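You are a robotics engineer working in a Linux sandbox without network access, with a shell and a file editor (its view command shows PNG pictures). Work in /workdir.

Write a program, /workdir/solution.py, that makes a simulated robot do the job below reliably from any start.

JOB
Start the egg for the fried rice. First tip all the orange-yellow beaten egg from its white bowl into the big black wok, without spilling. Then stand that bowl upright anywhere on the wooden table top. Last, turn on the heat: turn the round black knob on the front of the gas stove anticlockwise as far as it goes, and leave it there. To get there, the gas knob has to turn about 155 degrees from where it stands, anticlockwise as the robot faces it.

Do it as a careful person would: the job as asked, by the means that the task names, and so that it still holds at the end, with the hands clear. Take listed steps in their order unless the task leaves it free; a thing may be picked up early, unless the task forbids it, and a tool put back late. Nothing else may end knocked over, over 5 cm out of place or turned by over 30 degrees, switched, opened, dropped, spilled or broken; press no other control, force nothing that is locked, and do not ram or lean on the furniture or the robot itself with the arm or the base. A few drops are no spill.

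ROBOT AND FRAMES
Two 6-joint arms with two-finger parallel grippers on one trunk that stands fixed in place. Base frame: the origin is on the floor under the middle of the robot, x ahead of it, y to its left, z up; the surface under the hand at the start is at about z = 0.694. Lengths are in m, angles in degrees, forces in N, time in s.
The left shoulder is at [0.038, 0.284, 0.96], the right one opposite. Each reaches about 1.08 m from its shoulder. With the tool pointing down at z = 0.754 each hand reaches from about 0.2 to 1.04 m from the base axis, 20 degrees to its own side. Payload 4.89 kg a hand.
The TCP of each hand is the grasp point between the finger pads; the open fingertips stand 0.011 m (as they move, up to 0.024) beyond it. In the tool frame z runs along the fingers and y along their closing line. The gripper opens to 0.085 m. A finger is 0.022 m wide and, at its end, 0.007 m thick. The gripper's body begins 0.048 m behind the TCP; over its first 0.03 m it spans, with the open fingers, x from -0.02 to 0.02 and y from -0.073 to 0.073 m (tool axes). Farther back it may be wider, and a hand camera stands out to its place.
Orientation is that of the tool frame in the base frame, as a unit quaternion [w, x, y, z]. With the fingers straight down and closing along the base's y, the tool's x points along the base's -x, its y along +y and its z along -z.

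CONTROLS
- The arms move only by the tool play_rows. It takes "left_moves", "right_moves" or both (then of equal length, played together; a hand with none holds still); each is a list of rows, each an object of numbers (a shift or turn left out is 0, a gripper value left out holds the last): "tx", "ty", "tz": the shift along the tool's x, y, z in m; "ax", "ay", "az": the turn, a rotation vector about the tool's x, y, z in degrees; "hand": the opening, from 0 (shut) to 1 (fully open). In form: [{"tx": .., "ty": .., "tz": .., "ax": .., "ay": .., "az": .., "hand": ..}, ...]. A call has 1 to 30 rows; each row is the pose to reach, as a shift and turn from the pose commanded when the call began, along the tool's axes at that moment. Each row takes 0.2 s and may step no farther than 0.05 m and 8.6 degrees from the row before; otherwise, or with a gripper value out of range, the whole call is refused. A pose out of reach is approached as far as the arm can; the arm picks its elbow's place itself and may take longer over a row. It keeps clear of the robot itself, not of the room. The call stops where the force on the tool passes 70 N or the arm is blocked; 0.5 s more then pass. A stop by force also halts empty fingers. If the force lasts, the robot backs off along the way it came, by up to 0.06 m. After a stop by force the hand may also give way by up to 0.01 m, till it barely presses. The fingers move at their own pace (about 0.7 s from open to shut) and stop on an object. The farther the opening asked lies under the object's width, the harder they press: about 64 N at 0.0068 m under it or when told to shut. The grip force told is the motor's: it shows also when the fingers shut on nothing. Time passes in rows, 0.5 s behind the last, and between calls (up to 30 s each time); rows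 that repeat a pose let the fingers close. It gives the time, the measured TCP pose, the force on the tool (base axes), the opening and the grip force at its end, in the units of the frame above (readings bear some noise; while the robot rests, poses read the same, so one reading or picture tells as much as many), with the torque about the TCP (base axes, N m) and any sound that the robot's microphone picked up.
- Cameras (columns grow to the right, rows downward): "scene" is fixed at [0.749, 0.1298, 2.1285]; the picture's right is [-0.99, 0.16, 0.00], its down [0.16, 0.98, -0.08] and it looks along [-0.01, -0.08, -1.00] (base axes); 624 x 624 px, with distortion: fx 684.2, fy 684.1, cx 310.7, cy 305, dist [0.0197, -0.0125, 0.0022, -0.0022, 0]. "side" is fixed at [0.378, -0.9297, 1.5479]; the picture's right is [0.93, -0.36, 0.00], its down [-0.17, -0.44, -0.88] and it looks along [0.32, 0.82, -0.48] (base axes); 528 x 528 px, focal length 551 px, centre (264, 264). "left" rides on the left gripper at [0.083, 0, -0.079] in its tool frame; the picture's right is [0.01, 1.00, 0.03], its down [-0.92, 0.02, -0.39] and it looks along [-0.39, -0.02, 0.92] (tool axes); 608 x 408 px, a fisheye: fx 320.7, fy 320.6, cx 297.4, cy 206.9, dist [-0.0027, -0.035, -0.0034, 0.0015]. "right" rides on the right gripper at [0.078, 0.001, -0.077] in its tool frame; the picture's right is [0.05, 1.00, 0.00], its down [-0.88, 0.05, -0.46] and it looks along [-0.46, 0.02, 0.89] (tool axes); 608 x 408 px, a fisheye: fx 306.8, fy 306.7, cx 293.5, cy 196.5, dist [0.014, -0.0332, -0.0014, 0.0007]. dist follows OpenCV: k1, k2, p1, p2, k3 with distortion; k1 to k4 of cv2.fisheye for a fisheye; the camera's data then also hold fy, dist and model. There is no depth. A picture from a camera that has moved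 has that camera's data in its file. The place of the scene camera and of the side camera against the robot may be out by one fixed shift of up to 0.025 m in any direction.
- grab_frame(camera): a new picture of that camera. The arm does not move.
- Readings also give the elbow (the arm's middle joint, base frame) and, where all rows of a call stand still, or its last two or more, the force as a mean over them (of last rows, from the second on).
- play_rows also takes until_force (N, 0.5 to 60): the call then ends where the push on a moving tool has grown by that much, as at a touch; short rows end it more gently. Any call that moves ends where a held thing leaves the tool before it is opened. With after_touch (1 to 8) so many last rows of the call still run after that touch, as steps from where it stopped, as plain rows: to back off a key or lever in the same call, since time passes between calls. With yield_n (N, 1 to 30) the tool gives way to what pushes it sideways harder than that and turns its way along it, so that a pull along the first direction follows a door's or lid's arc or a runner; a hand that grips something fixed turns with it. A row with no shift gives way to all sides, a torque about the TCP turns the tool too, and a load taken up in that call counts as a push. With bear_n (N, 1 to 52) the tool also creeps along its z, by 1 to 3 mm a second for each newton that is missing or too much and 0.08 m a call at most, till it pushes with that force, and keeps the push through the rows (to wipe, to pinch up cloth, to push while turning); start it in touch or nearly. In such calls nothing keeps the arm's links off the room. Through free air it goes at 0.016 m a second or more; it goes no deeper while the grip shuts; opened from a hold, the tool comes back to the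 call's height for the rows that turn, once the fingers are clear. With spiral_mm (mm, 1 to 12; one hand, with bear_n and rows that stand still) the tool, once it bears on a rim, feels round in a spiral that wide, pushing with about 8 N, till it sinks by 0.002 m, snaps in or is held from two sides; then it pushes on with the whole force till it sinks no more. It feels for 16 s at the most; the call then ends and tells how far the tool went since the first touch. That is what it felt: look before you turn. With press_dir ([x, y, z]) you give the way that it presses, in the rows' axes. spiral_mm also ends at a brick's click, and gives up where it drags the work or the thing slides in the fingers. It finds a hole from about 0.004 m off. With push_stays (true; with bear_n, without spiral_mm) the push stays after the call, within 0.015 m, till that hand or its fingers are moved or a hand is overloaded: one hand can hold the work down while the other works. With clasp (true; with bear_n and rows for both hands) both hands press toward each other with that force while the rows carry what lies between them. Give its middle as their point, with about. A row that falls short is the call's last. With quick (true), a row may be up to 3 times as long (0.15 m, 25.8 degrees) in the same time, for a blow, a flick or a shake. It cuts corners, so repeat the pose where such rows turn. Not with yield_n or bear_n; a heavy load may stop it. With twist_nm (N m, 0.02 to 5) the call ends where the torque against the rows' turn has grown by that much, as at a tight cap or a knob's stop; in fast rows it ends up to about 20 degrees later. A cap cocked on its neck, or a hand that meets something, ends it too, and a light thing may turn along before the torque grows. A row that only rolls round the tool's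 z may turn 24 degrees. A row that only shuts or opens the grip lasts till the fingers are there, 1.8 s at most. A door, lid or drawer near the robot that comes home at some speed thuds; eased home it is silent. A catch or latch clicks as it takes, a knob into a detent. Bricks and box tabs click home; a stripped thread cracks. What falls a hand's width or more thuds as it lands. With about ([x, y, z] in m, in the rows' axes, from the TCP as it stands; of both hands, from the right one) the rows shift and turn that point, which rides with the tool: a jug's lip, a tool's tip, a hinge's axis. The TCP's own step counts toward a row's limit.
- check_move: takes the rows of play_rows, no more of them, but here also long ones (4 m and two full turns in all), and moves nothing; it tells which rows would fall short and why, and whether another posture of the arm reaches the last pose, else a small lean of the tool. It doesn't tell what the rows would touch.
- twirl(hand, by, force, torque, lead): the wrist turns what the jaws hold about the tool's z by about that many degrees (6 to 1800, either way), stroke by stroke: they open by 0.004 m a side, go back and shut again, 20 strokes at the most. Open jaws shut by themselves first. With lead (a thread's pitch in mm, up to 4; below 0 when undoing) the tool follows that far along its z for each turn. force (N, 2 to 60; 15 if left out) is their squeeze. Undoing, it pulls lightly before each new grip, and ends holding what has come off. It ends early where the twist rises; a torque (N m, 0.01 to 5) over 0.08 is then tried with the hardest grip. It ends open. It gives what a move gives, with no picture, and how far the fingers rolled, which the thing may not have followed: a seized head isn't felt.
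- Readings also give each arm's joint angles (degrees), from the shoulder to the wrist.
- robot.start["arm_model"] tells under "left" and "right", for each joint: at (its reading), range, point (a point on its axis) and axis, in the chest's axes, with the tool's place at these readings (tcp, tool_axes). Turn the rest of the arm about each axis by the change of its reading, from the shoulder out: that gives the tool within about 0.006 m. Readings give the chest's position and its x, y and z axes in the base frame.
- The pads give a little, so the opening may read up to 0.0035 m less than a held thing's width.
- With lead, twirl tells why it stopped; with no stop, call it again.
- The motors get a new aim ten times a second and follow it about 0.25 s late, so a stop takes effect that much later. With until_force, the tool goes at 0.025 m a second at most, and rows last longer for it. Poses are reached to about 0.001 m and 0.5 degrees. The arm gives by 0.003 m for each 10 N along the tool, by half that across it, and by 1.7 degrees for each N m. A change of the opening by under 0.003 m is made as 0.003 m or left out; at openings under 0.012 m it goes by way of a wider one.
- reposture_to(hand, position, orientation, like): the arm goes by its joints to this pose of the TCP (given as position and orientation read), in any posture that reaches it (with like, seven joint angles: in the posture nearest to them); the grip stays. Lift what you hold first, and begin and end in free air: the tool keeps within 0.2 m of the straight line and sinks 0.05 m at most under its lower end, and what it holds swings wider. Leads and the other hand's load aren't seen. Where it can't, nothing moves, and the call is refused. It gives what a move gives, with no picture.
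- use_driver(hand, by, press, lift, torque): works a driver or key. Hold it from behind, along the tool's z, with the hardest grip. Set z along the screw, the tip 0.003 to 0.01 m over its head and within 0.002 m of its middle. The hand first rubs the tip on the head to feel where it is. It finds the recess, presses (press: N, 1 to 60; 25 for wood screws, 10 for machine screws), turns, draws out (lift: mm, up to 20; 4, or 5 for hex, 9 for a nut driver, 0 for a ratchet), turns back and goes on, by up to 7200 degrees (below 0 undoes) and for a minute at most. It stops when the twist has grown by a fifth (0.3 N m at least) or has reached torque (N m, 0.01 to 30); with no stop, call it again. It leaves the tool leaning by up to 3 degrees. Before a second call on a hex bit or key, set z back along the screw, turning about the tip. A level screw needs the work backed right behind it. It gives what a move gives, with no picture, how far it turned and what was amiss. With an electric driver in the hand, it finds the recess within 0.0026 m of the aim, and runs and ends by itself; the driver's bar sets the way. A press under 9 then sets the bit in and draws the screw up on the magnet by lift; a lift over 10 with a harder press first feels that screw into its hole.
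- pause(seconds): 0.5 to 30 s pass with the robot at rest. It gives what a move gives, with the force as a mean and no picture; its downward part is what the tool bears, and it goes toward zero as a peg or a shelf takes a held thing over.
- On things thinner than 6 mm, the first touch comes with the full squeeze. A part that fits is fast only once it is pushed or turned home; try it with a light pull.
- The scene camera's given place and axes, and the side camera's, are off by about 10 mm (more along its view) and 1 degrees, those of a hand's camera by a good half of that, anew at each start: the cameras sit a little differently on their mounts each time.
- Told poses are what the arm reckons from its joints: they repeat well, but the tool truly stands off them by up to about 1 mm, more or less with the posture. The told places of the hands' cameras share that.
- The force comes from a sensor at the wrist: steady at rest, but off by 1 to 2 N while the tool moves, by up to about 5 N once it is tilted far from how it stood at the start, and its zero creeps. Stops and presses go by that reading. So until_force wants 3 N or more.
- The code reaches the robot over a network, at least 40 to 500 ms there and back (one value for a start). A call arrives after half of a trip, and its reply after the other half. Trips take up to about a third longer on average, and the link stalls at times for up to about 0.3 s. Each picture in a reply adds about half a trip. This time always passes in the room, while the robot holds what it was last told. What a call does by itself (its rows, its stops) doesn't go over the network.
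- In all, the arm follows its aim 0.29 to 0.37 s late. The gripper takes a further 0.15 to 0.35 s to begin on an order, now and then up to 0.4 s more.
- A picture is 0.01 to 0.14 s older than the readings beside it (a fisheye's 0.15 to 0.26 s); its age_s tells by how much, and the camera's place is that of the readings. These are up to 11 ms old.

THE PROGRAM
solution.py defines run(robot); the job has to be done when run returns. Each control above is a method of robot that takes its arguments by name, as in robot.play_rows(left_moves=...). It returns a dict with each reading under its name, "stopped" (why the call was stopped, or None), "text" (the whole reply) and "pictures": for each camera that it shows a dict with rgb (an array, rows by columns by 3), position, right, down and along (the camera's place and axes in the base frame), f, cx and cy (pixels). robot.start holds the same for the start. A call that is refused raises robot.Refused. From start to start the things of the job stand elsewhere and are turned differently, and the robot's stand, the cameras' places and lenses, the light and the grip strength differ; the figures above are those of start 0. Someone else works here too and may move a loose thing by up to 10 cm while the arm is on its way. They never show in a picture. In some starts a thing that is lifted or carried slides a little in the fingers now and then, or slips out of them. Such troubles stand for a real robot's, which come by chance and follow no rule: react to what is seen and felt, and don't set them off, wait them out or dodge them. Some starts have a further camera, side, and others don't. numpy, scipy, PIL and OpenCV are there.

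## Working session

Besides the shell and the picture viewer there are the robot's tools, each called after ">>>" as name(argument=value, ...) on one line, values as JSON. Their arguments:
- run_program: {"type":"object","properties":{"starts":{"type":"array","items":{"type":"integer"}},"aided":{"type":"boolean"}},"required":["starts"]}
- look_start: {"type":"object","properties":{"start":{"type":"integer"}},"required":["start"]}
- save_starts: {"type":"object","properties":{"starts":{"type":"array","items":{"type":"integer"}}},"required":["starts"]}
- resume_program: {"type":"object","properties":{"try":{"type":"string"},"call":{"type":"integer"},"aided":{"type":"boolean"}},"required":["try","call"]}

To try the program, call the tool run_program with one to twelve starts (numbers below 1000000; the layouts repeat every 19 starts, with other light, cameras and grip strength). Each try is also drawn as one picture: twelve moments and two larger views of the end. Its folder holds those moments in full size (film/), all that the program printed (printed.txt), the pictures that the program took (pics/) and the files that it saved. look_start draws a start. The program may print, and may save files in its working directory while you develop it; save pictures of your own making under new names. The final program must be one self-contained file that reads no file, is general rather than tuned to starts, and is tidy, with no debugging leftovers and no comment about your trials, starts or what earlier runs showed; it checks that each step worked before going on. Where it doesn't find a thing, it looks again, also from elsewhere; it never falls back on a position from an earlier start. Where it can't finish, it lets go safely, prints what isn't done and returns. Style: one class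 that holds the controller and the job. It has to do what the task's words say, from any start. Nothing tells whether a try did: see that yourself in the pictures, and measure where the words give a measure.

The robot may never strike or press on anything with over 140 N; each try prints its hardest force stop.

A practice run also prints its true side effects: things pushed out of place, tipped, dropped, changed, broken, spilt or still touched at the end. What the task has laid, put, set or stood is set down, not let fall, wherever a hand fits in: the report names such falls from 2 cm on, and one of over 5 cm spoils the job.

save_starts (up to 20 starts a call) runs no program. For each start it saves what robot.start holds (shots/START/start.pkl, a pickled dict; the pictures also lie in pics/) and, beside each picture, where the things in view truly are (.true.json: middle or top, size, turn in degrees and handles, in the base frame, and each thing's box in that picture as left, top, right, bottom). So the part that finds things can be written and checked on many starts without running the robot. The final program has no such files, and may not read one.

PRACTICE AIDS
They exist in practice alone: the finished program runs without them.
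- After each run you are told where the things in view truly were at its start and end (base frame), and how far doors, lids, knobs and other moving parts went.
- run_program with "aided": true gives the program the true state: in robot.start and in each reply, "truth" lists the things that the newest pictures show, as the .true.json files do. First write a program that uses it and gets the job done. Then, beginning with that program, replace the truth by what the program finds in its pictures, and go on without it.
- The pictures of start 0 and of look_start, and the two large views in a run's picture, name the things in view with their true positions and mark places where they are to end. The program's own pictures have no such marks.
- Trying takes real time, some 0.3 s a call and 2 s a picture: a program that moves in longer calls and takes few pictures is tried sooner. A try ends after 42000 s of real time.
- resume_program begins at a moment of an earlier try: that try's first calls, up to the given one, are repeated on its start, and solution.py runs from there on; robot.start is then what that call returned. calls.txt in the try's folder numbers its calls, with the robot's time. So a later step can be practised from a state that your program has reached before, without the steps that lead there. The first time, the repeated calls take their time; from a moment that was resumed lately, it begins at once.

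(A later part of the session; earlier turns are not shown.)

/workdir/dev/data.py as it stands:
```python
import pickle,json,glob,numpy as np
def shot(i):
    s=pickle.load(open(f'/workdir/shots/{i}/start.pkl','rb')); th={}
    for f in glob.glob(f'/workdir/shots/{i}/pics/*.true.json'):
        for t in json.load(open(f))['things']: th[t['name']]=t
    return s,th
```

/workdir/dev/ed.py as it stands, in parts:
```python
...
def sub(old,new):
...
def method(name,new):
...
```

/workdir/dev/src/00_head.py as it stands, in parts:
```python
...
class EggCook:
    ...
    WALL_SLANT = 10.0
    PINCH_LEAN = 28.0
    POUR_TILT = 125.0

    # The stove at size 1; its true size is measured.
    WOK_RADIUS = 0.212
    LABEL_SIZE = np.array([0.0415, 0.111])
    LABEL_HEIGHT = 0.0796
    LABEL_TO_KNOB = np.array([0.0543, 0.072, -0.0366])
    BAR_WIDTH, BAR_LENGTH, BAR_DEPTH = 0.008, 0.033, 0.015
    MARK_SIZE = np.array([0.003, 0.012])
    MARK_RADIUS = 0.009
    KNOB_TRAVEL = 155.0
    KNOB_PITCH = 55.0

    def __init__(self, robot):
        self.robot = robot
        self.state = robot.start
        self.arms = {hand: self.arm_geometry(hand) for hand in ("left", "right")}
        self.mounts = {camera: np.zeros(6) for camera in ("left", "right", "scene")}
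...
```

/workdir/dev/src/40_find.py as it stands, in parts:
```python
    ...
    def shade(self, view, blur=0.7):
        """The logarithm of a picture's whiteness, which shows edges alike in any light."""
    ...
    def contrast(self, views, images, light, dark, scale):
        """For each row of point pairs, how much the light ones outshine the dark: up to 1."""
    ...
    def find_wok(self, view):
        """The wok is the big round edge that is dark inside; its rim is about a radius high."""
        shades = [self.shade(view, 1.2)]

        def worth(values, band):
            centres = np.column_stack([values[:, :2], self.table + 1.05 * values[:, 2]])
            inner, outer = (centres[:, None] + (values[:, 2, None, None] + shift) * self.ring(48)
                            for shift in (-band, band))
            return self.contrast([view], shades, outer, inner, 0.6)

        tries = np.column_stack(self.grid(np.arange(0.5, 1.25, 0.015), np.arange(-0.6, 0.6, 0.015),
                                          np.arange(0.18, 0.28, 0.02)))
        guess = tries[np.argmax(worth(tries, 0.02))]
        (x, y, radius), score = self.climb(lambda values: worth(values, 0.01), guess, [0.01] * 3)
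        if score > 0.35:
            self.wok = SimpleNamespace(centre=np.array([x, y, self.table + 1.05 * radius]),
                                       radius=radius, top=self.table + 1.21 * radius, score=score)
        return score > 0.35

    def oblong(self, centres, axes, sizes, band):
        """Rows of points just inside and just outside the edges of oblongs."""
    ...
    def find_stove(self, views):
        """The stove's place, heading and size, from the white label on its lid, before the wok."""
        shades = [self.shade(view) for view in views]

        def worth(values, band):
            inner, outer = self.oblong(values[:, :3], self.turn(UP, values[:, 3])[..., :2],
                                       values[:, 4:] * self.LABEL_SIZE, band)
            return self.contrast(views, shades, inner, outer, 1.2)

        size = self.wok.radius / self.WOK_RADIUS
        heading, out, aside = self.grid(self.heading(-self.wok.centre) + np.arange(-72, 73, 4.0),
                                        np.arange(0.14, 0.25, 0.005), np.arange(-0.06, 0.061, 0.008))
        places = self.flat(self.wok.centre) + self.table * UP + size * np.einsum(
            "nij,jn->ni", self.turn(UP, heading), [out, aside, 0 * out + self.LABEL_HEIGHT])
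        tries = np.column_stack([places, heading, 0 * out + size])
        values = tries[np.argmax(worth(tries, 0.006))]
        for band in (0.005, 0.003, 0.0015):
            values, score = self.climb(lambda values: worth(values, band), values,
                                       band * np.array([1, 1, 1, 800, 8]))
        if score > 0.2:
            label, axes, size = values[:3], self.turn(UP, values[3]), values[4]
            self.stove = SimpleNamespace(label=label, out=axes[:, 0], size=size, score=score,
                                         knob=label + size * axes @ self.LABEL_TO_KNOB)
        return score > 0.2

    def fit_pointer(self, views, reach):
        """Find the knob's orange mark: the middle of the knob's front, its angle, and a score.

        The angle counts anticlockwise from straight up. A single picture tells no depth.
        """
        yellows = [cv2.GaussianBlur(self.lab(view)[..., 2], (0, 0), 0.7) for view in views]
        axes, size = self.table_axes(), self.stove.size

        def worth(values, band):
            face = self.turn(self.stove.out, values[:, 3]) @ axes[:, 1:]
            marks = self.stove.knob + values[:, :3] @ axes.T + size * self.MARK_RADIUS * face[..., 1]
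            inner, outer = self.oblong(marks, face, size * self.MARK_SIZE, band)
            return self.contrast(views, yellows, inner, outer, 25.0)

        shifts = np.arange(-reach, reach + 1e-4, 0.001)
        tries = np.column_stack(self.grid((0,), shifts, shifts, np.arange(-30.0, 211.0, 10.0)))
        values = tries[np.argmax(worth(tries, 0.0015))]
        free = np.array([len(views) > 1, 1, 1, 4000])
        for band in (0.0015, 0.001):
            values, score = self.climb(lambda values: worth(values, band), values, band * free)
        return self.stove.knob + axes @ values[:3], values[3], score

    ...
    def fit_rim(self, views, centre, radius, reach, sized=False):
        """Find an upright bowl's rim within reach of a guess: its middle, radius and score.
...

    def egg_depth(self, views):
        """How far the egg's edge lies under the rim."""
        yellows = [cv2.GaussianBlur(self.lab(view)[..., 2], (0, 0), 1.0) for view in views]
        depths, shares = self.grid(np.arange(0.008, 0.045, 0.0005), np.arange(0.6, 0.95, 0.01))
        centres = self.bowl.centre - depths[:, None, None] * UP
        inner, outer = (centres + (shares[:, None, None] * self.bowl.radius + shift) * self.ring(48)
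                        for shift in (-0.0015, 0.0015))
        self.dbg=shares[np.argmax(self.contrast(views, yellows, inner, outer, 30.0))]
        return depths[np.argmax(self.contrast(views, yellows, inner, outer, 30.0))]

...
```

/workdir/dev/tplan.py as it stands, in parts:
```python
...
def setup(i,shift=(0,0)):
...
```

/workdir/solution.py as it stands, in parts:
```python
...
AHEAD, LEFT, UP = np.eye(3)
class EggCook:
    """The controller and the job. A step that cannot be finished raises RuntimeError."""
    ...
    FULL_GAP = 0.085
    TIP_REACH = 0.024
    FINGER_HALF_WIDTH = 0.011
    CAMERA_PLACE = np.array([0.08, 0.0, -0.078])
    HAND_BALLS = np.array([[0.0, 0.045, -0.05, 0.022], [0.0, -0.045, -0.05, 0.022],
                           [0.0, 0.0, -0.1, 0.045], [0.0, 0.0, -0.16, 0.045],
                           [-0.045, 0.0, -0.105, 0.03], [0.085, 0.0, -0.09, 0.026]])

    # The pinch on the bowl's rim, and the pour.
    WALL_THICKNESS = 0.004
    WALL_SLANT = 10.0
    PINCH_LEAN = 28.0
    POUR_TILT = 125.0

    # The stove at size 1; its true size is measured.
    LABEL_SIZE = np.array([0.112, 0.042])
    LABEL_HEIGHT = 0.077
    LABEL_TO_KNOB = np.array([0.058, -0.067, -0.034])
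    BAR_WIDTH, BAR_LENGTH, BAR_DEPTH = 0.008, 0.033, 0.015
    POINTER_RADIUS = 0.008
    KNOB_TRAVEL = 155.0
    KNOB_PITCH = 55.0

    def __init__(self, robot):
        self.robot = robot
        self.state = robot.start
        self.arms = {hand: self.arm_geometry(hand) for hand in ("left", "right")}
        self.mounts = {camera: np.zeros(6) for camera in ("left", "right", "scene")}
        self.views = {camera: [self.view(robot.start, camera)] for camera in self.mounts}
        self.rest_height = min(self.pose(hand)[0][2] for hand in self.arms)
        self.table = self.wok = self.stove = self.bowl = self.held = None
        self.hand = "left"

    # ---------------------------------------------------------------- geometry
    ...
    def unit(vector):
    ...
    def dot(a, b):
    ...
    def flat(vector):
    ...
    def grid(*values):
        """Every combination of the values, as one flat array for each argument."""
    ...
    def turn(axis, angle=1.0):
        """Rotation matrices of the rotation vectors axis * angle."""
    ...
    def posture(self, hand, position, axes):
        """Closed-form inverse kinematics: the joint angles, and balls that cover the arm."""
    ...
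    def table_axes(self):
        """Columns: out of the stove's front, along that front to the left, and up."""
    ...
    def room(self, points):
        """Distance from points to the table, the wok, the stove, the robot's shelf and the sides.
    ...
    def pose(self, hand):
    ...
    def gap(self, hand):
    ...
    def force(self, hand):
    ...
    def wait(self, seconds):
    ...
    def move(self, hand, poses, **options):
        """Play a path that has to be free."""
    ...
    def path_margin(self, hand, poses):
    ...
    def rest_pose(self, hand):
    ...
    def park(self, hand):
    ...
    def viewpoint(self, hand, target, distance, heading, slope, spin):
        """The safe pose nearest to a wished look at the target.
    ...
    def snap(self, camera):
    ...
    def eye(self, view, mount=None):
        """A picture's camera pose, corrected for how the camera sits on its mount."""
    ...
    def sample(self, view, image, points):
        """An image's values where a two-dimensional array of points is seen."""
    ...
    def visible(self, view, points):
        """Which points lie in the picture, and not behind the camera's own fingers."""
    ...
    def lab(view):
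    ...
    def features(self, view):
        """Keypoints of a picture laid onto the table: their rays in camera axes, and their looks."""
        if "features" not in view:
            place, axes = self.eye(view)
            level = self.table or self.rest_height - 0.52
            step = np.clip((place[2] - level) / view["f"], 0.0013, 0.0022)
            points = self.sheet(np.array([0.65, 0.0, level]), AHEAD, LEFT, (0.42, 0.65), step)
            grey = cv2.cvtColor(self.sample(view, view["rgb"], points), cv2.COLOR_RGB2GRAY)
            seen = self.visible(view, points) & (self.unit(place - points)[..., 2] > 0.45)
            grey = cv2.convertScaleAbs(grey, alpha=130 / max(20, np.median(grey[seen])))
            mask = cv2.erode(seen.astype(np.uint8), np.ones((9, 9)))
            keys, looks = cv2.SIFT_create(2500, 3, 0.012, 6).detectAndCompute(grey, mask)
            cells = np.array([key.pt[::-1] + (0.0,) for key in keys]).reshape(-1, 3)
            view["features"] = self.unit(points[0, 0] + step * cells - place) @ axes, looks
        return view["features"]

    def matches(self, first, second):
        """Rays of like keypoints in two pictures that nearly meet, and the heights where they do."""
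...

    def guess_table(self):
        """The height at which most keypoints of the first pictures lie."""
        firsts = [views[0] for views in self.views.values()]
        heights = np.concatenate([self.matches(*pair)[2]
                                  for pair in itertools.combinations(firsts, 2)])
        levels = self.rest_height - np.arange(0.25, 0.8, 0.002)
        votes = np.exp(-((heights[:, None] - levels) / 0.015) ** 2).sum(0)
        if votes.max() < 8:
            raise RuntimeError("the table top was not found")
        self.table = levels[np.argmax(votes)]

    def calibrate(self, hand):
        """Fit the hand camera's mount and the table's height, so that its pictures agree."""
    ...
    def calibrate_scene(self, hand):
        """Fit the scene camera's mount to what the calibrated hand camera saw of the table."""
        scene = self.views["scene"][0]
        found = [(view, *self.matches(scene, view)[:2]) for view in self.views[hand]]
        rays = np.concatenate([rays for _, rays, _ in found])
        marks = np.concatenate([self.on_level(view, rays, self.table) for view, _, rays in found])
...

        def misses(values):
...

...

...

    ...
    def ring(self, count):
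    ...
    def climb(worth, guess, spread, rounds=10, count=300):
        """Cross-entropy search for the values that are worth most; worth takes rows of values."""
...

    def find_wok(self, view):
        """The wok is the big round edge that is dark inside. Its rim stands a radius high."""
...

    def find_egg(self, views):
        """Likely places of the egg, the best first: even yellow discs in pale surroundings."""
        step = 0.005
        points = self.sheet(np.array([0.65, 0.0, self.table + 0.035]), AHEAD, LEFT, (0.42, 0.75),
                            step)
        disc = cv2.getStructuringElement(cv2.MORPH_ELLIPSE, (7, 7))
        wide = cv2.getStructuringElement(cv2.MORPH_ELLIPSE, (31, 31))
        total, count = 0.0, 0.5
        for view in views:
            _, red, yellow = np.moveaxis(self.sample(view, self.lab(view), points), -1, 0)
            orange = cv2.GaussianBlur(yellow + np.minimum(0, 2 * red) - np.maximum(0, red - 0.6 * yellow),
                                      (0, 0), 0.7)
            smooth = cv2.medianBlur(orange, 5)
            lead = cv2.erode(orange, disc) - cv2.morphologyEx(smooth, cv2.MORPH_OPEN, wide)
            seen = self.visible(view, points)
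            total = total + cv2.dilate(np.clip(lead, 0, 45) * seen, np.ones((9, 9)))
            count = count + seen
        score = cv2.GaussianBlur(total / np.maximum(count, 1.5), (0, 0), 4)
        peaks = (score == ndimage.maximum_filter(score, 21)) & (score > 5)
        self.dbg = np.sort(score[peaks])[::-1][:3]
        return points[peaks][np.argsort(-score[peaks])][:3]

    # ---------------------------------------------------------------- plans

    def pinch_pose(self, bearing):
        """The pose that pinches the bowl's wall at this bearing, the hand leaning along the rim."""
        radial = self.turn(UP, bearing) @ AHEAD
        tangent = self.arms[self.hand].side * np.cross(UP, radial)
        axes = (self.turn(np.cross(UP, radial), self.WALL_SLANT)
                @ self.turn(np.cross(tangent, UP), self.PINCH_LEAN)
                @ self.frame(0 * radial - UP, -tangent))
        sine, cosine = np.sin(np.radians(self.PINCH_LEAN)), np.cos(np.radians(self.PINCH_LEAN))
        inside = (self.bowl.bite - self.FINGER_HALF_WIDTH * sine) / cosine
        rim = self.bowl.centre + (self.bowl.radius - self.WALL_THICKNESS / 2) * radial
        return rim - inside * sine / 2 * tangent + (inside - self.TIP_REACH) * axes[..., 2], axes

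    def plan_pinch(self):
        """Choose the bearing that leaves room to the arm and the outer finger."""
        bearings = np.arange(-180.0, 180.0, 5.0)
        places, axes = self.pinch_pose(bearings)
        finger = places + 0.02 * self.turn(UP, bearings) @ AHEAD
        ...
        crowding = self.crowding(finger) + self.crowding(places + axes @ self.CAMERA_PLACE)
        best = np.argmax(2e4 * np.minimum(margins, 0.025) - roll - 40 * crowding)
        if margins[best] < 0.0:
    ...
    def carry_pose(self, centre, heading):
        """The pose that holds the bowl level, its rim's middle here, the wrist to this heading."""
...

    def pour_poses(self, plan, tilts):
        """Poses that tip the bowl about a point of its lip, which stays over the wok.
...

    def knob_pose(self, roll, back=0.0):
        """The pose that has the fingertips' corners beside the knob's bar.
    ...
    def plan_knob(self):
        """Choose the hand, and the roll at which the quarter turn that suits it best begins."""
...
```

View /tmp/m.png

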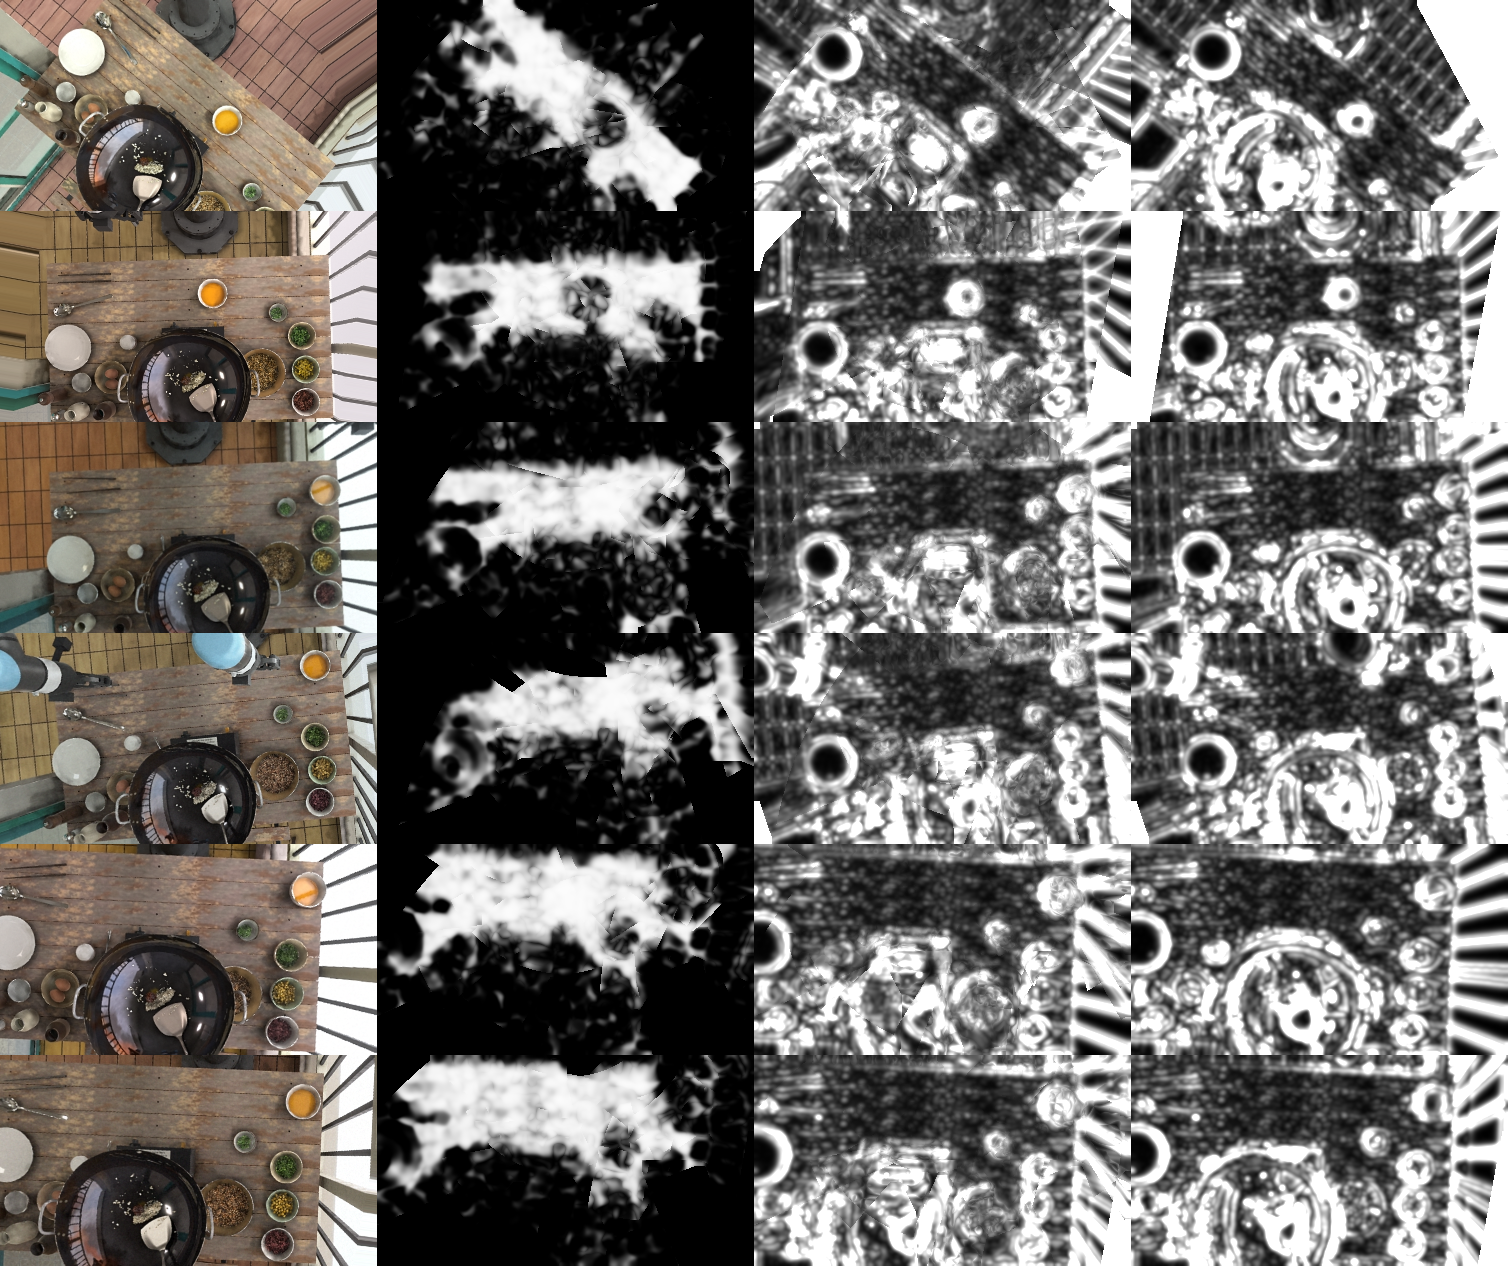

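```bash
cd /workdir/dev && cp -r src src_bak1 && python - <<'E'
from ed import *
sub("np.array([0.0543, 0.072, -0.0366])","np.array([0.0525, 0.072, -0.0365])")
sub("0.008, 0.033, 0.015","0.008, 0.033, 0.014")
sub("MARK_RADIUS = 0.009","MARK_RADIUS = 0.0095")
sub("    POUR_TILT = 125.0\n","    PINCH_GAP = 0.03\n    BITE_PER_RADIUS = 0.37\n    POUR_TILT = 125.0\n")
sub("""        self.table = self.wok = self.stove = self.bowl = self.held = None
        self.hand = "left"
""","""        self.table = self.chart = self.wok = self.stove = self.bowl = self.held = None
        self.hand = "left"
        self.poured = False
""")
method('sheet','''
    def sheet(self, level, step):
        """A level grid of points over all the work place: rows along x, columns along y."""
        x, y = np.arange(0.2, 1.1, step), np.arange(-0.75, 0.75, step)
        return np.column_stack(self.grid(x, y, (level,))).reshape(len(x), len(y), 3)
''')
sub("self.sheet(np.array([0.65, 0.0, level]), AHEAD, LEFT, (0.42, 0.65), step)","self.sheet(level, step)")
method('guess_table','''
    def guess_table(self, views):
        """The table is at the height where most keypoints of the pictures lie."""
        heights = np.concatenate([self.matches(*pair)[2]
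                                  for pair in itertools.combinations(views, 2)])
        levels = self.rest_height - np.arange(0.25, 0.8, 0.002)
        votes = np.exp(-((heights[:, None] - levels) / 0.015) ** 2).sum(0)
        if votes.max() > 8:
            self.table = levels[np.argmax(votes)]
        return votes.max() > 8
''')
sub('''        scene = self.views["scene"][0]
''','''        scene = self.views["scene"][-1]
''')
sub('''    def find_wok(self, view):''','''    def find_wok(self, views):''')
sub("shades = [self.shade(view, 1.2)]\n","shades = [self.shade(view, 1.2) for view in views]\n")
sub("self.contrast([view], shades, outer, inner, 0.6)","self.contrast(views, shades, outer, inner, 0.6)")
sub(", top=self.table + 1.21 * radius, score=score)",", top=self.table + 1.21 * radius)")
sub("size=size, score=score,","size=size,")
method('fit_pointer','''
    def fit_pointer(self, view):
        """Find the knob's orange mark: the middle of the knob's front, its angle, and a score.

        The angle counts anticlockwise from straight up.
        """
        yellows = [cv2.GaussianBlur(self.lab(view)[..., 2], (0, 0), 0.7)]
        face, size = self.table_axes()[:, 1:], self.stove.size

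        def worth(values, band):
            axes = self.turn(self.stove.out, values[:, 2]) @ face
            marks = self.stove.knob + values[:, :2] @ face.T + size * self.MARK_RADIUS * axes[..., 1]
            inner, outer = self.oblong(marks, axes, size * self.MARK_SIZE, band)
            return self.contrast([view], yellows, inner, outer, 25.0)

        shifts = np.linspace(-0.007, 0.007, 15)
        tries = np.column_stack(self.grid(shifts, shifts, np.arange(-30.0, 211.0, 10.0)))
        values = tries[np.argmax(worth(tries, 0.0015))]
        for band in (0.0015, 0.001):
            values, score = self.climb(lambda values: worth(values, band), values,
                                       band * np.array([1, 1, 4000]))
        return self.stove.knob + face @ values[:2], values[2], score
''')
method('egg_depth','''
    def egg_share(self, view):
        """How much of the standing bowl's bottom is covered with egg, in a picture from above."""
        spokes = self.bowl.radius * self.ring(36)
        rim = self.sample(view, self.lab(view), self.bowl.centre + 0.93 * spokes[None])
        disc = (self.bowl.centre - 0.7 * self.bowl.height * UP
                + 0.5 * np.sqrt(np.linspace(0.02, 1, 20))[:, None, None] * spokes)
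        light, _, yellow = (self.sample(view, self.lab(view), disc) - np.median(rim[0], axis=0)).T
        return np.mean((yellow > 16) & (light > -25))
''')
method('find_egg','''
    def find_egg(self, views):
        """Likely places of the egg, the best first: bright, even, orange-yellow discs."""
        points = self.sheet(self.table + 0.035, 0.005)
        disc = cv2.getStructuringElement(cv2.MORPH_ELLIPSE, (7, 7))
        wide = cv2.getStructuringElement(cv2.MORPH_ELLIPSE, (31, 31))
        total, count = 0.0, 0.5
        for view in views:
            light, red, yellow = np.moveaxis(self.sample(view, self.lab(view), points), -1, 0)
            orange = yellow + np.minimum(0, 2 * red) - np.maximum(0, red - 0.6 * yellow)
            orange = cv2.GaussianBlur(orange, (0, 0), 0.7)
            ground = cv2.morphologyEx(cv2.medianBlur(orange, 5), cv2.MORPH_OPEN, wide)
            lead = np.clip(cv2.erode(orange, disc) - ground, 0, 45)
            bright = cv2.erode(light, disc) / (cv2.dilate(light, disc) + 1)
            seen = self.visible(view, points)
            total = total + cv2.dilate(lead * bright ** 2 * seen, np.ones((9, 9)))
            count = count + seen
        score = cv2.GaussianBlur(total / np.maximum(count, 1.5), (0, 0), 4)
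        peaks = (score == ndimage.maximum_filter(score, 21)) & (score > 5)
        self.dbg = np.sort(score[peaks])[::-1][:3]
        return points[peaks][np.argsort(-score[peaks])][:3]

    def chart_table(self, views):
        """Map how crowded each place is, and how far the bare wood reaches around it.

        Bare wood has no strong edges, and looks alike from all sides when laid onto the table.
        """
        points = self.sheet(self.table, self.CHART_STEP)
        layers = []
        for view in views:
            sight = self.unit(self.eye(view)[0] - points)
            seen = ndimage.minimum_filter(self.visible(view, points) & (sight[..., 2] > 0.45), 11)
            image = self.sample(view, cv2.GaussianBlur(view["rgb"], (0, 0), 1), points)
            image = cv2.medianBlur(np.log(image.astype(np.float32) + 15), 3)
            grain = cv2.GaussianBlur(image, (0, 0), 1) - cv2.GaussianBlur(image, (0, 0), 4)
            layers.append(SimpleNamespace(sight=sight, seen=seen, grain=grain))
        level = np.zeros(points.shape[:2], bool)
        for a, b in itertools.combinations(layers, 2):
            unlike, whole = (cv2.GaussianBlur(energy.sum(2), (0, 0), 3)
                             for energy in ((a.grain - b.grain) ** 2, a.grain ** 2 + b.grain ** 2))
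            level |= a.seen & b.seen & (self.dot(a.sight, b.sight) < 0.955) & (unlike < 0.3 * whole)
        edges = np.ma.median(np.ma.array(
            [cv2.GaussianBlur((layer.grain ** 2).sum(2), (0, 0), 1.5) for layer in layers],
            mask=[~layer.seen for layer in layers]), axis=0).filled(0.0)
        own = np.linalg.norm(self.flat(points - self.bowl.home), axis=-1) < self.bowl.radius + 0.03
        busy = ndimage.binary_opening(edges > 9 * np.median(edges[level]), np.ones((3, 3))) & ~own
        bare = ndimage.binary_closing(level | own, np.ones((7, 7))) & ~busy
        self.chart = SimpleNamespace(points=points, busy=ndimage.gaussian_filter(1.0 * busy, 5),
                                     clear=self.CHART_STEP * ndimage.distance_transform_edt(bare))

    def crowding(self, points):
        """How much of the table under these points is taken up by other things: 0 to 1."""
        cells = (points - self.chart.points[0, 0])[:, :2] / self.CHART_STEP
        return ndimage.map_coordinates(self.chart.busy, cells.T, order=1, mode="nearest")
''')
sub("    # The pinch on","    CHART_STEP = 0.004\n\n    # The pinch on")
sub("inside = (self.bowl.bite - self.FINGER_HALF_WIDTH * sine) / cosine","inside = (self.BITE_PER_RADIUS * self.bowl.radius - self.FINGER_HALF_WIDTH * sine) / cosine")
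sub("roll - 40 * crowding","roll - 150 * crowding")
sub('''    def knob_pose(self''','''    def plan_carry(self, low, high):
        """The safest way for the level bowl from a pose over the table to one over the wok."""
        (start, first), (end, last) = self.bowl_in(low), self.bowl_in(high)
        away = self.flat(start - self.wok.centre)
        away *= max(1.0, (self.wok.radius + 2 * self.bowl.radius) / np.linalg.norm(away))
        homeward = self.unit(self.flat(self.arms[self.hand].base - start))
        shares = np.linspace(0, 1, 41)
        paths = []
        for swing, early, back, aside in itertools.product(
                self.wrap(last - first) + np.array([0, -360, 360]), (0.5, 0.0, 1.0),
                (0.0, 0.05), (0, 20, -20, 40)):
            stage = self.flat(self.wok.centre) + self.turn(UP, aside) @ away + back * homeward
            corners = np.column_stack([[start, stage + end[2] * UP, end],
                                       first + swing * np.array([0, early, 1])])
            steps = np.column_stack([np.interp(shares, (0, 0.5, 1), part) for part in corners.T])
            poses = self.carry_pose(steps[:, :3], steps[:, 3])
            margin = min(self.margin(self.hand, *poses).min(), 0.02,
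                         self.room(steps[:20, :3]).min() - self.bowl.radius)
            jump = np.abs(np.diff(self.posture(self.hand, *poses)[0], axis=0)).max()
            paths.append((margin - 1e-4 * jump - 1e-4 * len(paths), list(zip(*poses))))
        worth, path = max(paths, key=lambda entry: entry[0])
        if worth < -0.012:
            raise RuntimeError("there is no free way between the table and the wok")
        return path

    def plan_stand(self):
        """The pose that stands the bowl on bare wood, out of the way of the hand at the knob."""
        points = self.chart.points.reshape(-1, 3) + self.bowl.height * UP
        worth = (np.minimum(self.chart.clear.ravel() - self.bowl.radius, 0.035)
                 + 0.3 * np.minimum(np.abs((points - self.stove.knob) @ self.table_axes()[:, 1]), 0.25)
                 - 0.05 * np.linalg.norm(points - self.bowl.home, axis=1))
        spots, headings = self.grid(np.argsort(-worth)[:600:12], np.arange(-180.0, 180.0, 15.0))
        places, axes = self.carry_pose(points[spots], headings)
        margins = np.min([self.margin(self.hand, places + lift * UP, axes)
                          for lift in (0.0, 0.05, 0.1)], axis=0)
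        roll = np.abs(self.posture(self.hand, places, axes)[0][:, 5])
        crowding = self.crowding(places) + self.crowding(places + axes @ self.CAMERA_PLACE)
        best = np.argmax(2e4 * np.minimum(margins, 0.025) + 5e3 * worth[spots] - roll - 150 * crowding)
        if self.chart.clear.flat[spots[best]] < self.bowl.radius:
            raise RuntimeError("there is no bare place on the table")
        return places[best], axes[best]

    def knob_pose(self''')
sub('''    def pour_poses(self''','''    def bowl_in(self, pose):
        """Where a pose has the held bowl's middle, and the heading of the wrist from it."""
        return pose[0] + pose[1] @ self.held.centre, self.heading(-pose[1][:, 2])

    def pour_poses(self''')
E
cat > src/60_job.py <<'E'
    # ---------------------------------------------------------------- looking around

    def look_around(self):
        """Draw the hands back, and measure the table, the wok and the stove."""
        for hand in ("right", "left"):
            self.move(hand, [self.rest_pose(hand)])
        for lean in (10.0, 25.0, 0.0):
            self.views["scene"].append(self.snap("scene"))
            views = [views[-1] for views in self.views.values()]
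            if self.guess_table(views) and (self.find_wok(views[2:]) or self.find_wok(views)):
                break
            for hand in self.arms:
                place, axes = self.rest_pose(hand)
                self.move(hand, [(place + 0.004 * lean * AHEAD, self.turn(LEFT, -lean) @ axes)])
                self.views[hand].append(self.snap(hand))
        else:
            raise RuntimeError("the table with the wok was not found")
        self.survey_stove(self.hand)

    def survey_stove(self, hand):
        """Look at the stove from several sides, which also calibrates this hand's camera."""
        arm = self.arms[hand]
        for aside in (0.0, 20.0, -20.0):
            front = self.flat(self.wok.centre)
            front += self.table * UP - (self.wok.radius + 0.06) * self.unit(front)
            heading = self.heading(front - arm.base) + aside
            views = [self.look(hand, self.viewpoint(hand, front, distance, heading + arm.side * yaw,
                                                    slope, arm.side * spin), self.FULL_GAP)
                     for distance, yaw, slope, spin in self.STOVE_LOOKS]
            if self.calibrate(hand):
                self.calibrate_scene(self.hand)
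                self.find_wok(self.views["scene"][-1:])
                if self.find_stove(views):
                    return
        raise RuntimeError("the stove was not found")

    def look_at_bowl(self, looks):
        heading = self.heading(self.table_axes()[:, 1])
        return [self.look(self.hand, self.viewpoint(self.hand, self.bowl.centre, distance,
                                                    heading + yaw, slope, spin), self.FULL_GAP)
                for distance, yaw, slope, spin in looks]

    def find_bowl(self):
        """Find the bowl by the egg in it, and measure it from close by."""
        for rank in (0, 0, 1, 0, 2):
            self.park(self.hand)
            places = self.find_egg([self.snap(camera) for camera in self.views])
            if len(places) <= rank:
                continue
            radius = self.BOWL_RADIUS * self.stove.size
            centre = self.flat(places[rank]) + (self.table + radius) * UP
            self.bowl = SimpleNamespace(centre=centre, home=centre, radius=radius)
            views = self.look_at_bowl(self.BOWL_LOOKS)
            self.calibrate(self.hand)
            centre, radius, score = self.fit_rim(views, centre, radius, 0.032)
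            self.bowl = SimpleNamespace(centre=centre, home=centre, radius=radius,
                                        height=centre[2] - self.table)
            if score > 0.4 and self.egg_share(views[-1]) > 0.85:
                self.chart_table(self.views[self.hand][-10:] + [self.snap("scene")])
                return
        raise RuntimeError("no bowl with egg in it was found")

    def check_bowl(self):
        """See that the bowl stands upright near where it was left. Tells whether it is empty."""
        for look, reach in zip(self.BOWL_LOOKS[::-1], (0.02, 0.12, 0.24)):
            views = self.look_at_bowl([look]) + [self.snap("scene")]
            centre, _, score = self.fit_rim(views, self.bowl.centre, self.bowl.radius, reach, True)
            if score > 0.35:
                self.bowl.centre = self.bowl.home = centre
                if reach > 0.02:
                    views = self.look_at_bowl(self.BOWL_LOOKS[-1:])
                return self.egg_share(views[0]) < 0.3
        raise RuntimeError("the bowl is not seen standing upright on the table")

    # ---------------------------------------------------------------- the egg and the bowl

    def rise(self, height, **options):
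        place, axes = self.pose(self.hand)
        self.move(self.hand, [(place + height * UP, axes)], **options)

    def holds_bowl(self):
        return self.held is not None and 0.0015 < self.gap(self.hand) < 0.012

    def check_hold(self):
        """See that the bowl is still in the fingers, and how it sits there."""
        if not self.holds_bowl():
            raise RuntimeError("the bowl is not in the fingers")
        self.snap(self.hand)

    def take_bowl(self):
        """Pinch the bowl's wall above the egg, and lift it."""
        hand, bowl, bearing = self.hand, self.bowl, self.plan_pinch()
        place, axes = self.pinch_pose(bearing)
        view = self.look(hand, (place + 0.06 * UP, axes), self.PINCH_GAP)
        centre, _, score = self.fit_rim([view], bowl.centre, bowl.radius, 0.012, True)
        if score < 0.28 or np.linalg.norm(centre - bowl.centre) > 0.006:
            raise RuntimeError("the bowl is no longer where it was seen")
        bowl.centre = centre
        if self.play(hand, [self.pinch_pose(bearing)], speed=0.025, until_force=5):
            raise RuntimeError("the fingers met something on their way to the rim")
        self.set_gap(hand, 0.0)
        place, axes = self.pose(hand)
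        self.held = SimpleNamespace(centre=(bowl.centre - place) @ axes, axis=UP @ axes)
        self.check_hold()
        self.rise(0.07, speed=0.04)
        self.check_hold()

    def pour_egg(self):
        """Carry the bowl over the wok, tip it until it has run dry, and right it there."""
        self.find_wok([self.snap("scene")])
        plan = self.plan_pour(self.bowl_in(self.pose(self.hand))[1])
        tilts = np.linspace(0.0, self.POUR_TILT, 26)
        poses = list(zip(*self.pour_poses(plan, tilts)))
        self.move(self.hand, self.plan_carry(self.pose(self.hand), poses[0]), speed=0.1, spin=30.0)
        self.check_hold()
        poses = list(zip(*self.pour_poses(plan, tilts)))
        self.poured = True
        self.move(self.hand, poses, speed=0.08, spin=18.0)
        self.wait(self.DRAIN_TIME)
        self.check_hold()
        self.move(self.hand, poses[::-1], speed=0.12, spin=30.0)
        self.wait(self.DRIP_TIME)
        self.check_hold()

    def stand_bowl(self):
        """Lower the bowl onto bare wood until the table bears it, and open the fingers."""
        hand = self.hand
        for _ in range(3):
            place, axes = self.plan_stand()
            path = [(place + 0.07 * UP, axes)]
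            if self.bowl_in(self.pose(hand))[0][2] > self.wok.centre[2]:
                path = self.plan_carry(path[0], self.pose(hand))[::-1]
            self.move(hand, path, speed=0.12, spin=35.0)
            self.check_hold()
            centre, heading = self.bowl_in(self.pose(hand))
            centre[2] = self.table + self.bowl.height
            place, axes = self.carry_pose(centre, heading)
            touched = (self.play(hand, [(place + 0.012 * UP, axes)], speed=0.025, until_force=4)
                       or self.play(hand, [(place - 0.015 * UP, axes)], speed=0.006, until_force=3))
            if not self.holds_bowl():
                raise RuntimeError("the bowl is not in the fingers")
            if touched and self.pose(hand)[0][2] < place[2] + 0.012:
                self.release_bowl()
                return
            self.chart.clear = np.minimum(
                self.chart.clear, np.linalg.norm(self.flat(self.chart.points - centre), axis=-1))
            self.move(hand, [(place + 0.07 * UP, axes)], speed=0.06)
        raise RuntimeError("the bowl found no footing on the table")

    def release_bowl(self):
        """Open the fingers a little and draw them up, noting where the bowl is left."""
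        if self.held:
            self.bowl.centre = (self.flat(self.bowl_in(self.pose(self.hand))[0])
                                + (self.table + self.bowl.height) * UP)
            self.held = None
            self.set_gap(self.hand, self.PINCH_GAP)
        if self.room(self.pose(self.hand)[0]) < 0.12:
            self.rise(0.07, speed=0.06)

    def empty_bowl(self):
        """Pour, and stand the bowl. One that has moved, slipped or kept egg is taken anew."""
        for _ in range(6):
            if not self.poured:
                self.find_bowl()
            try:
                self.take_bowl()
                self.pour_egg()
                self.stand_bowl()
            except RuntimeError as trouble:
                print(f"Starting over with the bowl: {trouble}.")
                self.free_hand()
            if self.poured and self.check_bowl():
                self.park(self.hand)
                return
        raise RuntimeError("the egg is still in the bowl")

    def free_hand(self):
        if self.holds_bowl():
            self.stand_bowl()
        elif self.bowl:
            self.release_bowl()

    # ---------------------------------------------------------------- the knob

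    def read_knob(self, hand):
        """Look at the knob from between the fingers: refine its place, and tell its angle."""
        for roll, back in ((0.0, 0.04), (20.0, 0.055), (-20.0, 0.07)):
            view = self.look(hand, self.knob_pose(roll, back), 0.06)
            knob, angle, score = self.fit_pointer(view)
            if score > 0.3:
                self.stove.knob = knob
                return angle
        raise RuntimeError("the knob's mark was not found")

    def stroke_knob(self, hand, first, angle, torque):
        """Grip the bar by its sides or its ends, as the wrist allows, and turn it some way.

        Tells whether the knob resisted with this torque.
        """
        quarters, rest = divmod(angle - first + 12.0, 90.0)
        roll, last = first + rest - 12.0, first + 90.0
        width = self.stove.size * (self.BAR_LENGTH if quarters % 2 else self.BAR_WIDTH)
        self.move(hand, [self.knob_pose(roll, 0.025)], gap=width + 0.02)
        try:
            if self.play(hand, [self.knob_pose(roll)], speed=0.02, until_force=5):
                raise RuntimeError("the fingers met something on their way to the knob")
            self.set_gap(hand, width - 0.003)
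            slow = np.clip(roll + self.KNOB_TRAVEL - 8.0 - angle, roll, last)
            for start, end, spin in ((roll, slow, 14.0), (slow, last, 4.0)):
                poses = [self.knob_pose(step) for step in np.linspace(start, end, 20)[1:]]
                if end > start and self.play(hand, poses, spin=spin, twist_nm=torque):
                    return True
            return False
        finally:
            self.set_gap(hand, width + 0.02)
            place, axes = self.pose(hand)
            self.move(hand, [(place + 0.03 * self.stove.out, axes)], speed=0.05)

    def turn_knob(self):
        """Turn the knob, stroke by stroke, until it is both seen and felt to be at its stop."""
        hand, first = self.plan_knob()
        self.survey_stove(hand)
        angle, torque = self.read_knob(hand), 0.4
        for _ in range(8):
            resisted = self.stroke_knob(hand, first, angle, torque)
            angle = self.read_knob(hand)
            if resisted and angle > self.KNOB_TRAVEL:
                self.park(hand)
                return
            if resisted:
                torque = min(torque + 0.2, 1.0)
        raise RuntimeError(f"the knob went no farther than {angle:.0f} degrees")

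    # ---------------------------------------------------------------- the job

    def work(self):
        steps = [(self.look_around, "looking over the table"),
                 (self.empty_bowl, "pouring the egg and standing the bowl"),
                 (self.turn_knob, "turning on the heat")]
        try:
            while steps:
                steps[0][0]()
                steps.pop(0)
            print("The egg is in the wok, the bowl stands on the table, and the knob is at its stop.")
        except (RuntimeError, self.robot.Refused) as trouble:
            print(f"Stopped, as {trouble}. Not done: {'; '.join(name for _, name in steps)}.")
            self.withdraw()

    def withdraw(self):
        """Put down what is held and take the hands away, as far as that can be done safely."""
        try:
            self.free_hand()
            for hand in self.arms if self.wok else ():
                self.park(hand)
        except (RuntimeError, self.robot.Refused) as trouble:
            print(f"The hands stay where they are, as {trouble}.")


def run(robot):
    EggCook(robot).work()
E
cat > hook.py <<'E'


import pickle,functools
np.set_printoptions(suppress=True,linewidth=200,precision=4)
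class Dev(EggCook):
    def __init__(s,robot):
        s.count=0; s.truth={}; s.stack=['start']; s.mounts=s.table=s.held=s.bowl=s.stove=s.wok=None; super().__init__(robot)
    def view(s,reply,camera):
        v=super().view(reply,camera)
        for t in reply.get('truth') or []: s.truth[t['name']]=t
        st={k:(vars(getattr(s,k)) if getattr(s,k) else None) for k in('held','bowl','stove','wok')}
        pickle.dump(dict(v,truth=dict(s.truth),tag='/'.join(s.stack[1:]) or 'start',t=s.state['t'],mounts=s.mounts,table=s.table,st=st),open(f'v{s.count:02d}_{camera}.pkl','wb')); s.count+=1
        return v
    def say(s,*a): print(f"{s.state['t']:6.1f} v{s.count:02d}",*a)
    def show(s,h): return f"F{s.force(h).round(1)} T{np.round(s.state[h+'_ft_torque'],2)} gap {s.gap(h)} {s.state[h+'_finger_force']} q{np.delete(np.round(s.state[h+'_joint angles']),2)}"
    def extra(s): return [x for x in s.state['text'].split('\n') if x and not x.startswith(('left','right','chest','t:','truth','stopped'))]
    def play(s,hand,poses,**k):
        r=super().play(hand,poses,**k)
        if r or s.extra() or 'twist_nm' in k: s.say('  play',s.stack[-1],r,s.extra(),s.show(hand))
        return r
    def set_gap(s,hand,gap):
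        super().set_gap(hand,gap); s.say('  gap',round(gap,4),s.show(hand),s.extra())
def wrap(name,log):
    f=getattr(EggCook,name,None)
    if f is None: return
    def g(s,*a,**k):
        s.stack.append(name)
        try:
            r=f(s,*a,**k); s.say(name,*log(s,r,a)); return r
        finally: s.stack.pop()
    setattr(Dev,name,g)
tb=lambda s:{k:v for k,v in s.truth.get('white egg bowl',{}).items() if k not in('name','box','handles')} or ''
rr=lambda s,r,a:[r]
for n,l in dict(survey_stove=lambda s,r,a:[round(s.table,4),'wok',s.wok.centre,round(s.wok.radius,3),'knob',s.stove.knob,round(s.stove.size,3),round(s.heading(s.stove.out),1)],
  find_bowl=lambda s,r,a:[s.bowl.centre,round(s.bowl.radius,4),round(s.bowl.height,4),tb(s)],fit_rim=lambda s,r,a:[r[0],round(r[1],4),round(r[2],2)],egg_share=rr,check_bowl=rr,plan_pinch=rr,
  plan_pour=lambda s,r,a:[np.round(r,2)],plan_stand=lambda s,r,a:[s.bowl_in(r)[0],round(s.bowl_in(r)[1]),round(s.margin(s.hand,*r),3)],plan_carry=lambda s,r,a:[round(s.path_margin(s.hand,r),3)],plan_knob=rr,
  check_hold=lambda s,r,a:[s.show(s.hand),tb(s)],fit_pointer=lambda s,r,a:[((r[0]-s.stove.knob)@s.table_axes()*1e3).round(1),round(r[1],1),round(r[2],2),s.truth.get('gas knob',{}).get('now','')],
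  fit_held=lambda s,r,a:[r],take_bowl=lambda s,r,a:[],pour_egg=lambda s,r,a:[],stand_bowl=lambda s,r,a:[],stroke_knob=rr).items(): wrap(n,l)
def run(robot):
    Dev(robot).work()
E
cat > mk.sh <<'E'
cd /workdir/dev; cat src/*.py hook.py > ../solution.py; python -c "import ast;ast.parse(open('/workdir/solution.py').read())"
E
sh mk.sh
cat > tstart.py <<'E'
from tplan import *
for i in range(38):
    g,K,l,n,s=setup(i); c=EggCook(g.robot); t=time.time(); V=[v[0] for v in c.views.values()]
    c.guess_table(V); t1=time.time(); ok=c.find_wok(V[2:]); w=c.wok; ok2=c.find_wok(V); e=c.find_egg(V)
    print(i,'table %.3f'%(c.table-g.table),'wok',ok,ok2,(c.wok.centre-g.wok.centre).round(3),'egg',(e[0]-g.bowl.centre)[:2].round(3),c.dbg.round(0))
E
OMP_NUM_THREADS=1 python tstart.py
```

```text
0 table -0.016 wok True True [ 0.013 -0.003 -0.012] egg [ 0.005 -0.012] [31. 14.  8.]
1 table -0.022 wok True True [ 0.012  0.001 -0.018] egg [0.003 0.004] [19.  6.  5.]
2 table 0.005 wok True True [0.009 0.007 0.003] egg [0.01  0.004] [13.  5.]
3 table -0.015 wok True True [ 0.01   0.004 -0.014] egg [ 0.002 -0.009] [19.  8.  8.]
4 table 0.053 wok True True [-0.013  0.072 -0.016] egg [-0.023 -0.022] [26. 13.  8.]
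5 table 0.003 wok True True [0.027 0.009 0.01 ] egg [ 0.01  -0.006] [22.  8.  6.]
6 table 0.005 wok True True [-0.019  0.017  0.005] egg [-0.008  0.01 ] [23.  8.  7.]
7 table 0.000 wok True True [0.017 0.022 0.001] egg [ 0.008 -0.001] [24.  9.  8.]
8 table 0.011 wok True True [-0.014 -0.008  0.007] egg [-0.003 -0.022] [18.  6.  6.]
9 table 0.017 wok True True [-0.015 -0.012  0.012] egg [-0.007 -0.019] [29.  8.  8.]
10 table 0.005 wok True True [-0.008 -0.003  0.003] egg [-0.01  -0.012] [26.  7.  6.]
11 table -0.009 wok True True [ 0.027  0.01  -0.006] egg [0.008 0.   ] [18. 10.  7.]
12 table 0.001 wok True True [0.01  0.017 0.002] egg [0.003 0.002] [26. 13. 10.]
13 table 0.004 wok True True [0.002 0.04  0.004] egg [-0.011  0.002] [24. 15.  9.]
14 table -0.000 wok True True [ 0.011 -0.009 -0.003] egg [ 0.006 -0.01 ] [24. 11.  9.]
15 table 0.014 wok True True [-0.017 -0.002  0.029] egg [0.007 0.008] [18.  6.  5.]
16 table -0.010 wok True True [-0.006 -0.015 -0.006] egg [-0.006 -0.017] [23. 18.  6.]
17 table 0.002 wok True True [ 0.008  0.    -0.001] egg [0.01  0.008] [21.  9.  8.]
18 table 0.012 wok True True [-0.004  0.028  0.006] egg [0.001 0.013] [21. 13. 12.]
19 table 0.003 wok True True [-0.007 -0.01  -0.002] egg [-0.005 -0.012] [31.  7.  6.]
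20 table -0.005 wok True True [-0.001  0.009 -0.004] egg [-0.002 -0.002] [20.  5.  5.]
21 table -0.003 wok True True [ 0.014  0.011 -0.006] egg [ 0.01  -0.016] [20.  8.  8.]
22 table -0.009 wok True True [ 0.014  0.016 -0.001] egg [0.002 0.011] [13.  7.  6.]
23 table -0.001 wok True True [ 0.008  0.003 -0.004] egg [-0.003 -0.007] [23. 22. 12.]
24 table 0.015 wok True True [-0.016  0.015  0.014] egg [-0.225 -0.846] [19. 16. 13.]
25 table 0.037 wok True True [-0.039  0.007  0.034] egg [-0.033 -0.01 ] [29.  8.  5.]
26 table -0.011 wok True True [ 0.011  0.009 -0.01 ] egg [ 0.013 -0.006] [29. 12. 11.]
27 table -0.002 wok True True [ 0.012  0.006 -0.001] egg [ 0.007 -0.002] [19.  7.  7.]
28 table 0.001 wok True True [ 0.001  0.006 -0.003] egg [-0.002 -0.004] [32. 18.  9.]
29 table -0.021 wok True True [ 0.018  0.001 -0.023] egg [ 0.005 -0.003] [27. 16.  7.]
30 table 0.024 wok True True [-0.026  0.016  0.023] egg [-0.002 -0.01 ] [14.  7.]
31 table -0.001 wok True True [ 0.023 -0.047 -0.002] egg [ 0.003 -0.018] [17.  5.  5.]
32 table 0.004 wok True True [-0.009 -0.001 -0.003] egg [-0.011 -0.028] [20. 16.  8.]
33 table 0.003 wok True True [-0.005 -0.02  -0.013] egg [-0.004 -0.035] [22.  8.  7.]
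34 table 0.014 wok True True [ 0.01   0.072 -0.05 ] egg [-0.003 -0.017] [20. 17.  5.]
35 table 0.014 wok True False [ 0.029 -0.029  0.017] egg [ 0.009 -0.022] [23. 11. 10.]
36 table 0.017 wok True True [-0.007 -0.027  0.014] egg [ 0.005 -0.017] [12.  7.  6.]
37 table -0.018 wok True True [ 0.009 -0.005 -0.014] egg [ 0.001 -0.001] [21. 13.  9.]
```

>>> run_program(starts=[0,5], aided=true)

```text
start 0: the program crashed; ended at 5 s after 3 calls; force stops 0; side effects: none; picture: runs/010_start0/film.png
truly, at the start (base frame, m): white egg bowl middle [0.565, 0.097, 0.723], turned 32.0 degrees; wok middle [0.918, 0.024, 0.871], turned -88.0 degrees; gas knob middle [0.69, -0.05, 0.737], turned to 0.0 degrees (shut 0.0, open 160.0)
truly, at the end (base frame, m): white egg bowl middle [0.565, 0.097, 0.723], turned 32.0 degrees; wok middle [0.918, 0.024, 0.871], turned -88.0 degrees; gas knob middle [0.69, -0.05, 0.737], turned to 0.0 degrees (shut 0.0, open 160.0)
truly, parts that move: gas knob turns from 0 (shut) to 160 (open) degrees: 0 at the start, 0 to 0 on the way, 0 at the end
Traceback (most recent call last):
  File "solution.py", line 1080, in run
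    Dev(robot).work()
    ~~~~~~~~~~~~~~~^^
  File "solution.py", line 1022, in work
    steps[0][0]()
    ~~~~~~~~~~~^^
  File "solution.py", line 798, in look_around
    self.survey_stove(self.hand)
    ~~~~~~~~~~~~~~~~~^^^^^^^^^^^
  File "solution.py", line 1069, in g
    r=f(s,*a,**k); s.say(name,*log(s,r,a)); return r
  File "solution.py", line 809, in survey_stove
    for distance, yaw, slope, spin in self.STOVE_LOOKS]
                                      ^^^^^^^^^^^^^^^^
AttributeError: 'Dev' object has no attribute 'STOVE_LOOKS'

start 5: the program crashed; ended at 4 s after 3 calls; force stops 0; side effects: none; picture: runs/010_start5/film.png
truly, at the start (base frame, m): white egg bowl middle [0.425, 0.451, 0.843], turned -120.0 degrees; wok middle [0.854, -0.128, 1.016], turned -93.0 degrees; gas knob middle [0.583, -0.194, 0.86], turned to 0.0 degrees (shut 0.0, open 160.0)
truly, at the end (base frame, m): white egg bowl middle [0.425, 0.451, 0.843], turned -120.0 degrees; wok middle [0.854, -0.128, 1.016], turned -93.0 degrees; gas knob middle [0.583, -0.194, 0.86], turned to 0.0 degrees (shut 0.0, open 160.0)
truly, parts that move: gas knob turns from 0 (shut) to 160 (open) degrees: 0 at the start, 0 to 0 on the way, 0 at the end
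Traceback (most recent call last):
  File "solution.py", line 1080, in run
    Dev(robot).work()
    ~~~~~~~~~~~~~~~^^
  File "solution.py", line 1022, in work
    steps[0][0]()
    ~~~~~~~~~~~^^
  File "solution.py", line 798, in look_around
    self.survey_stove(self.hand)
    ~~~~~~~~~~~~~~~~~^^^^^^^^^^^
  File "solution.py", line 1069, in g
    r=f(s,*a,**k); s.say(name,*log(s,r,a)); return r
  File "solution.py", line 809, in survey_stove
    for distance, yaw, slope, spin in self.STOVE_LOOKS]
                                      ^^^^^^^^^^^^^^^^
AttributeError: 'Dev' object has no attribute 'STOVE_LOOKS'
```

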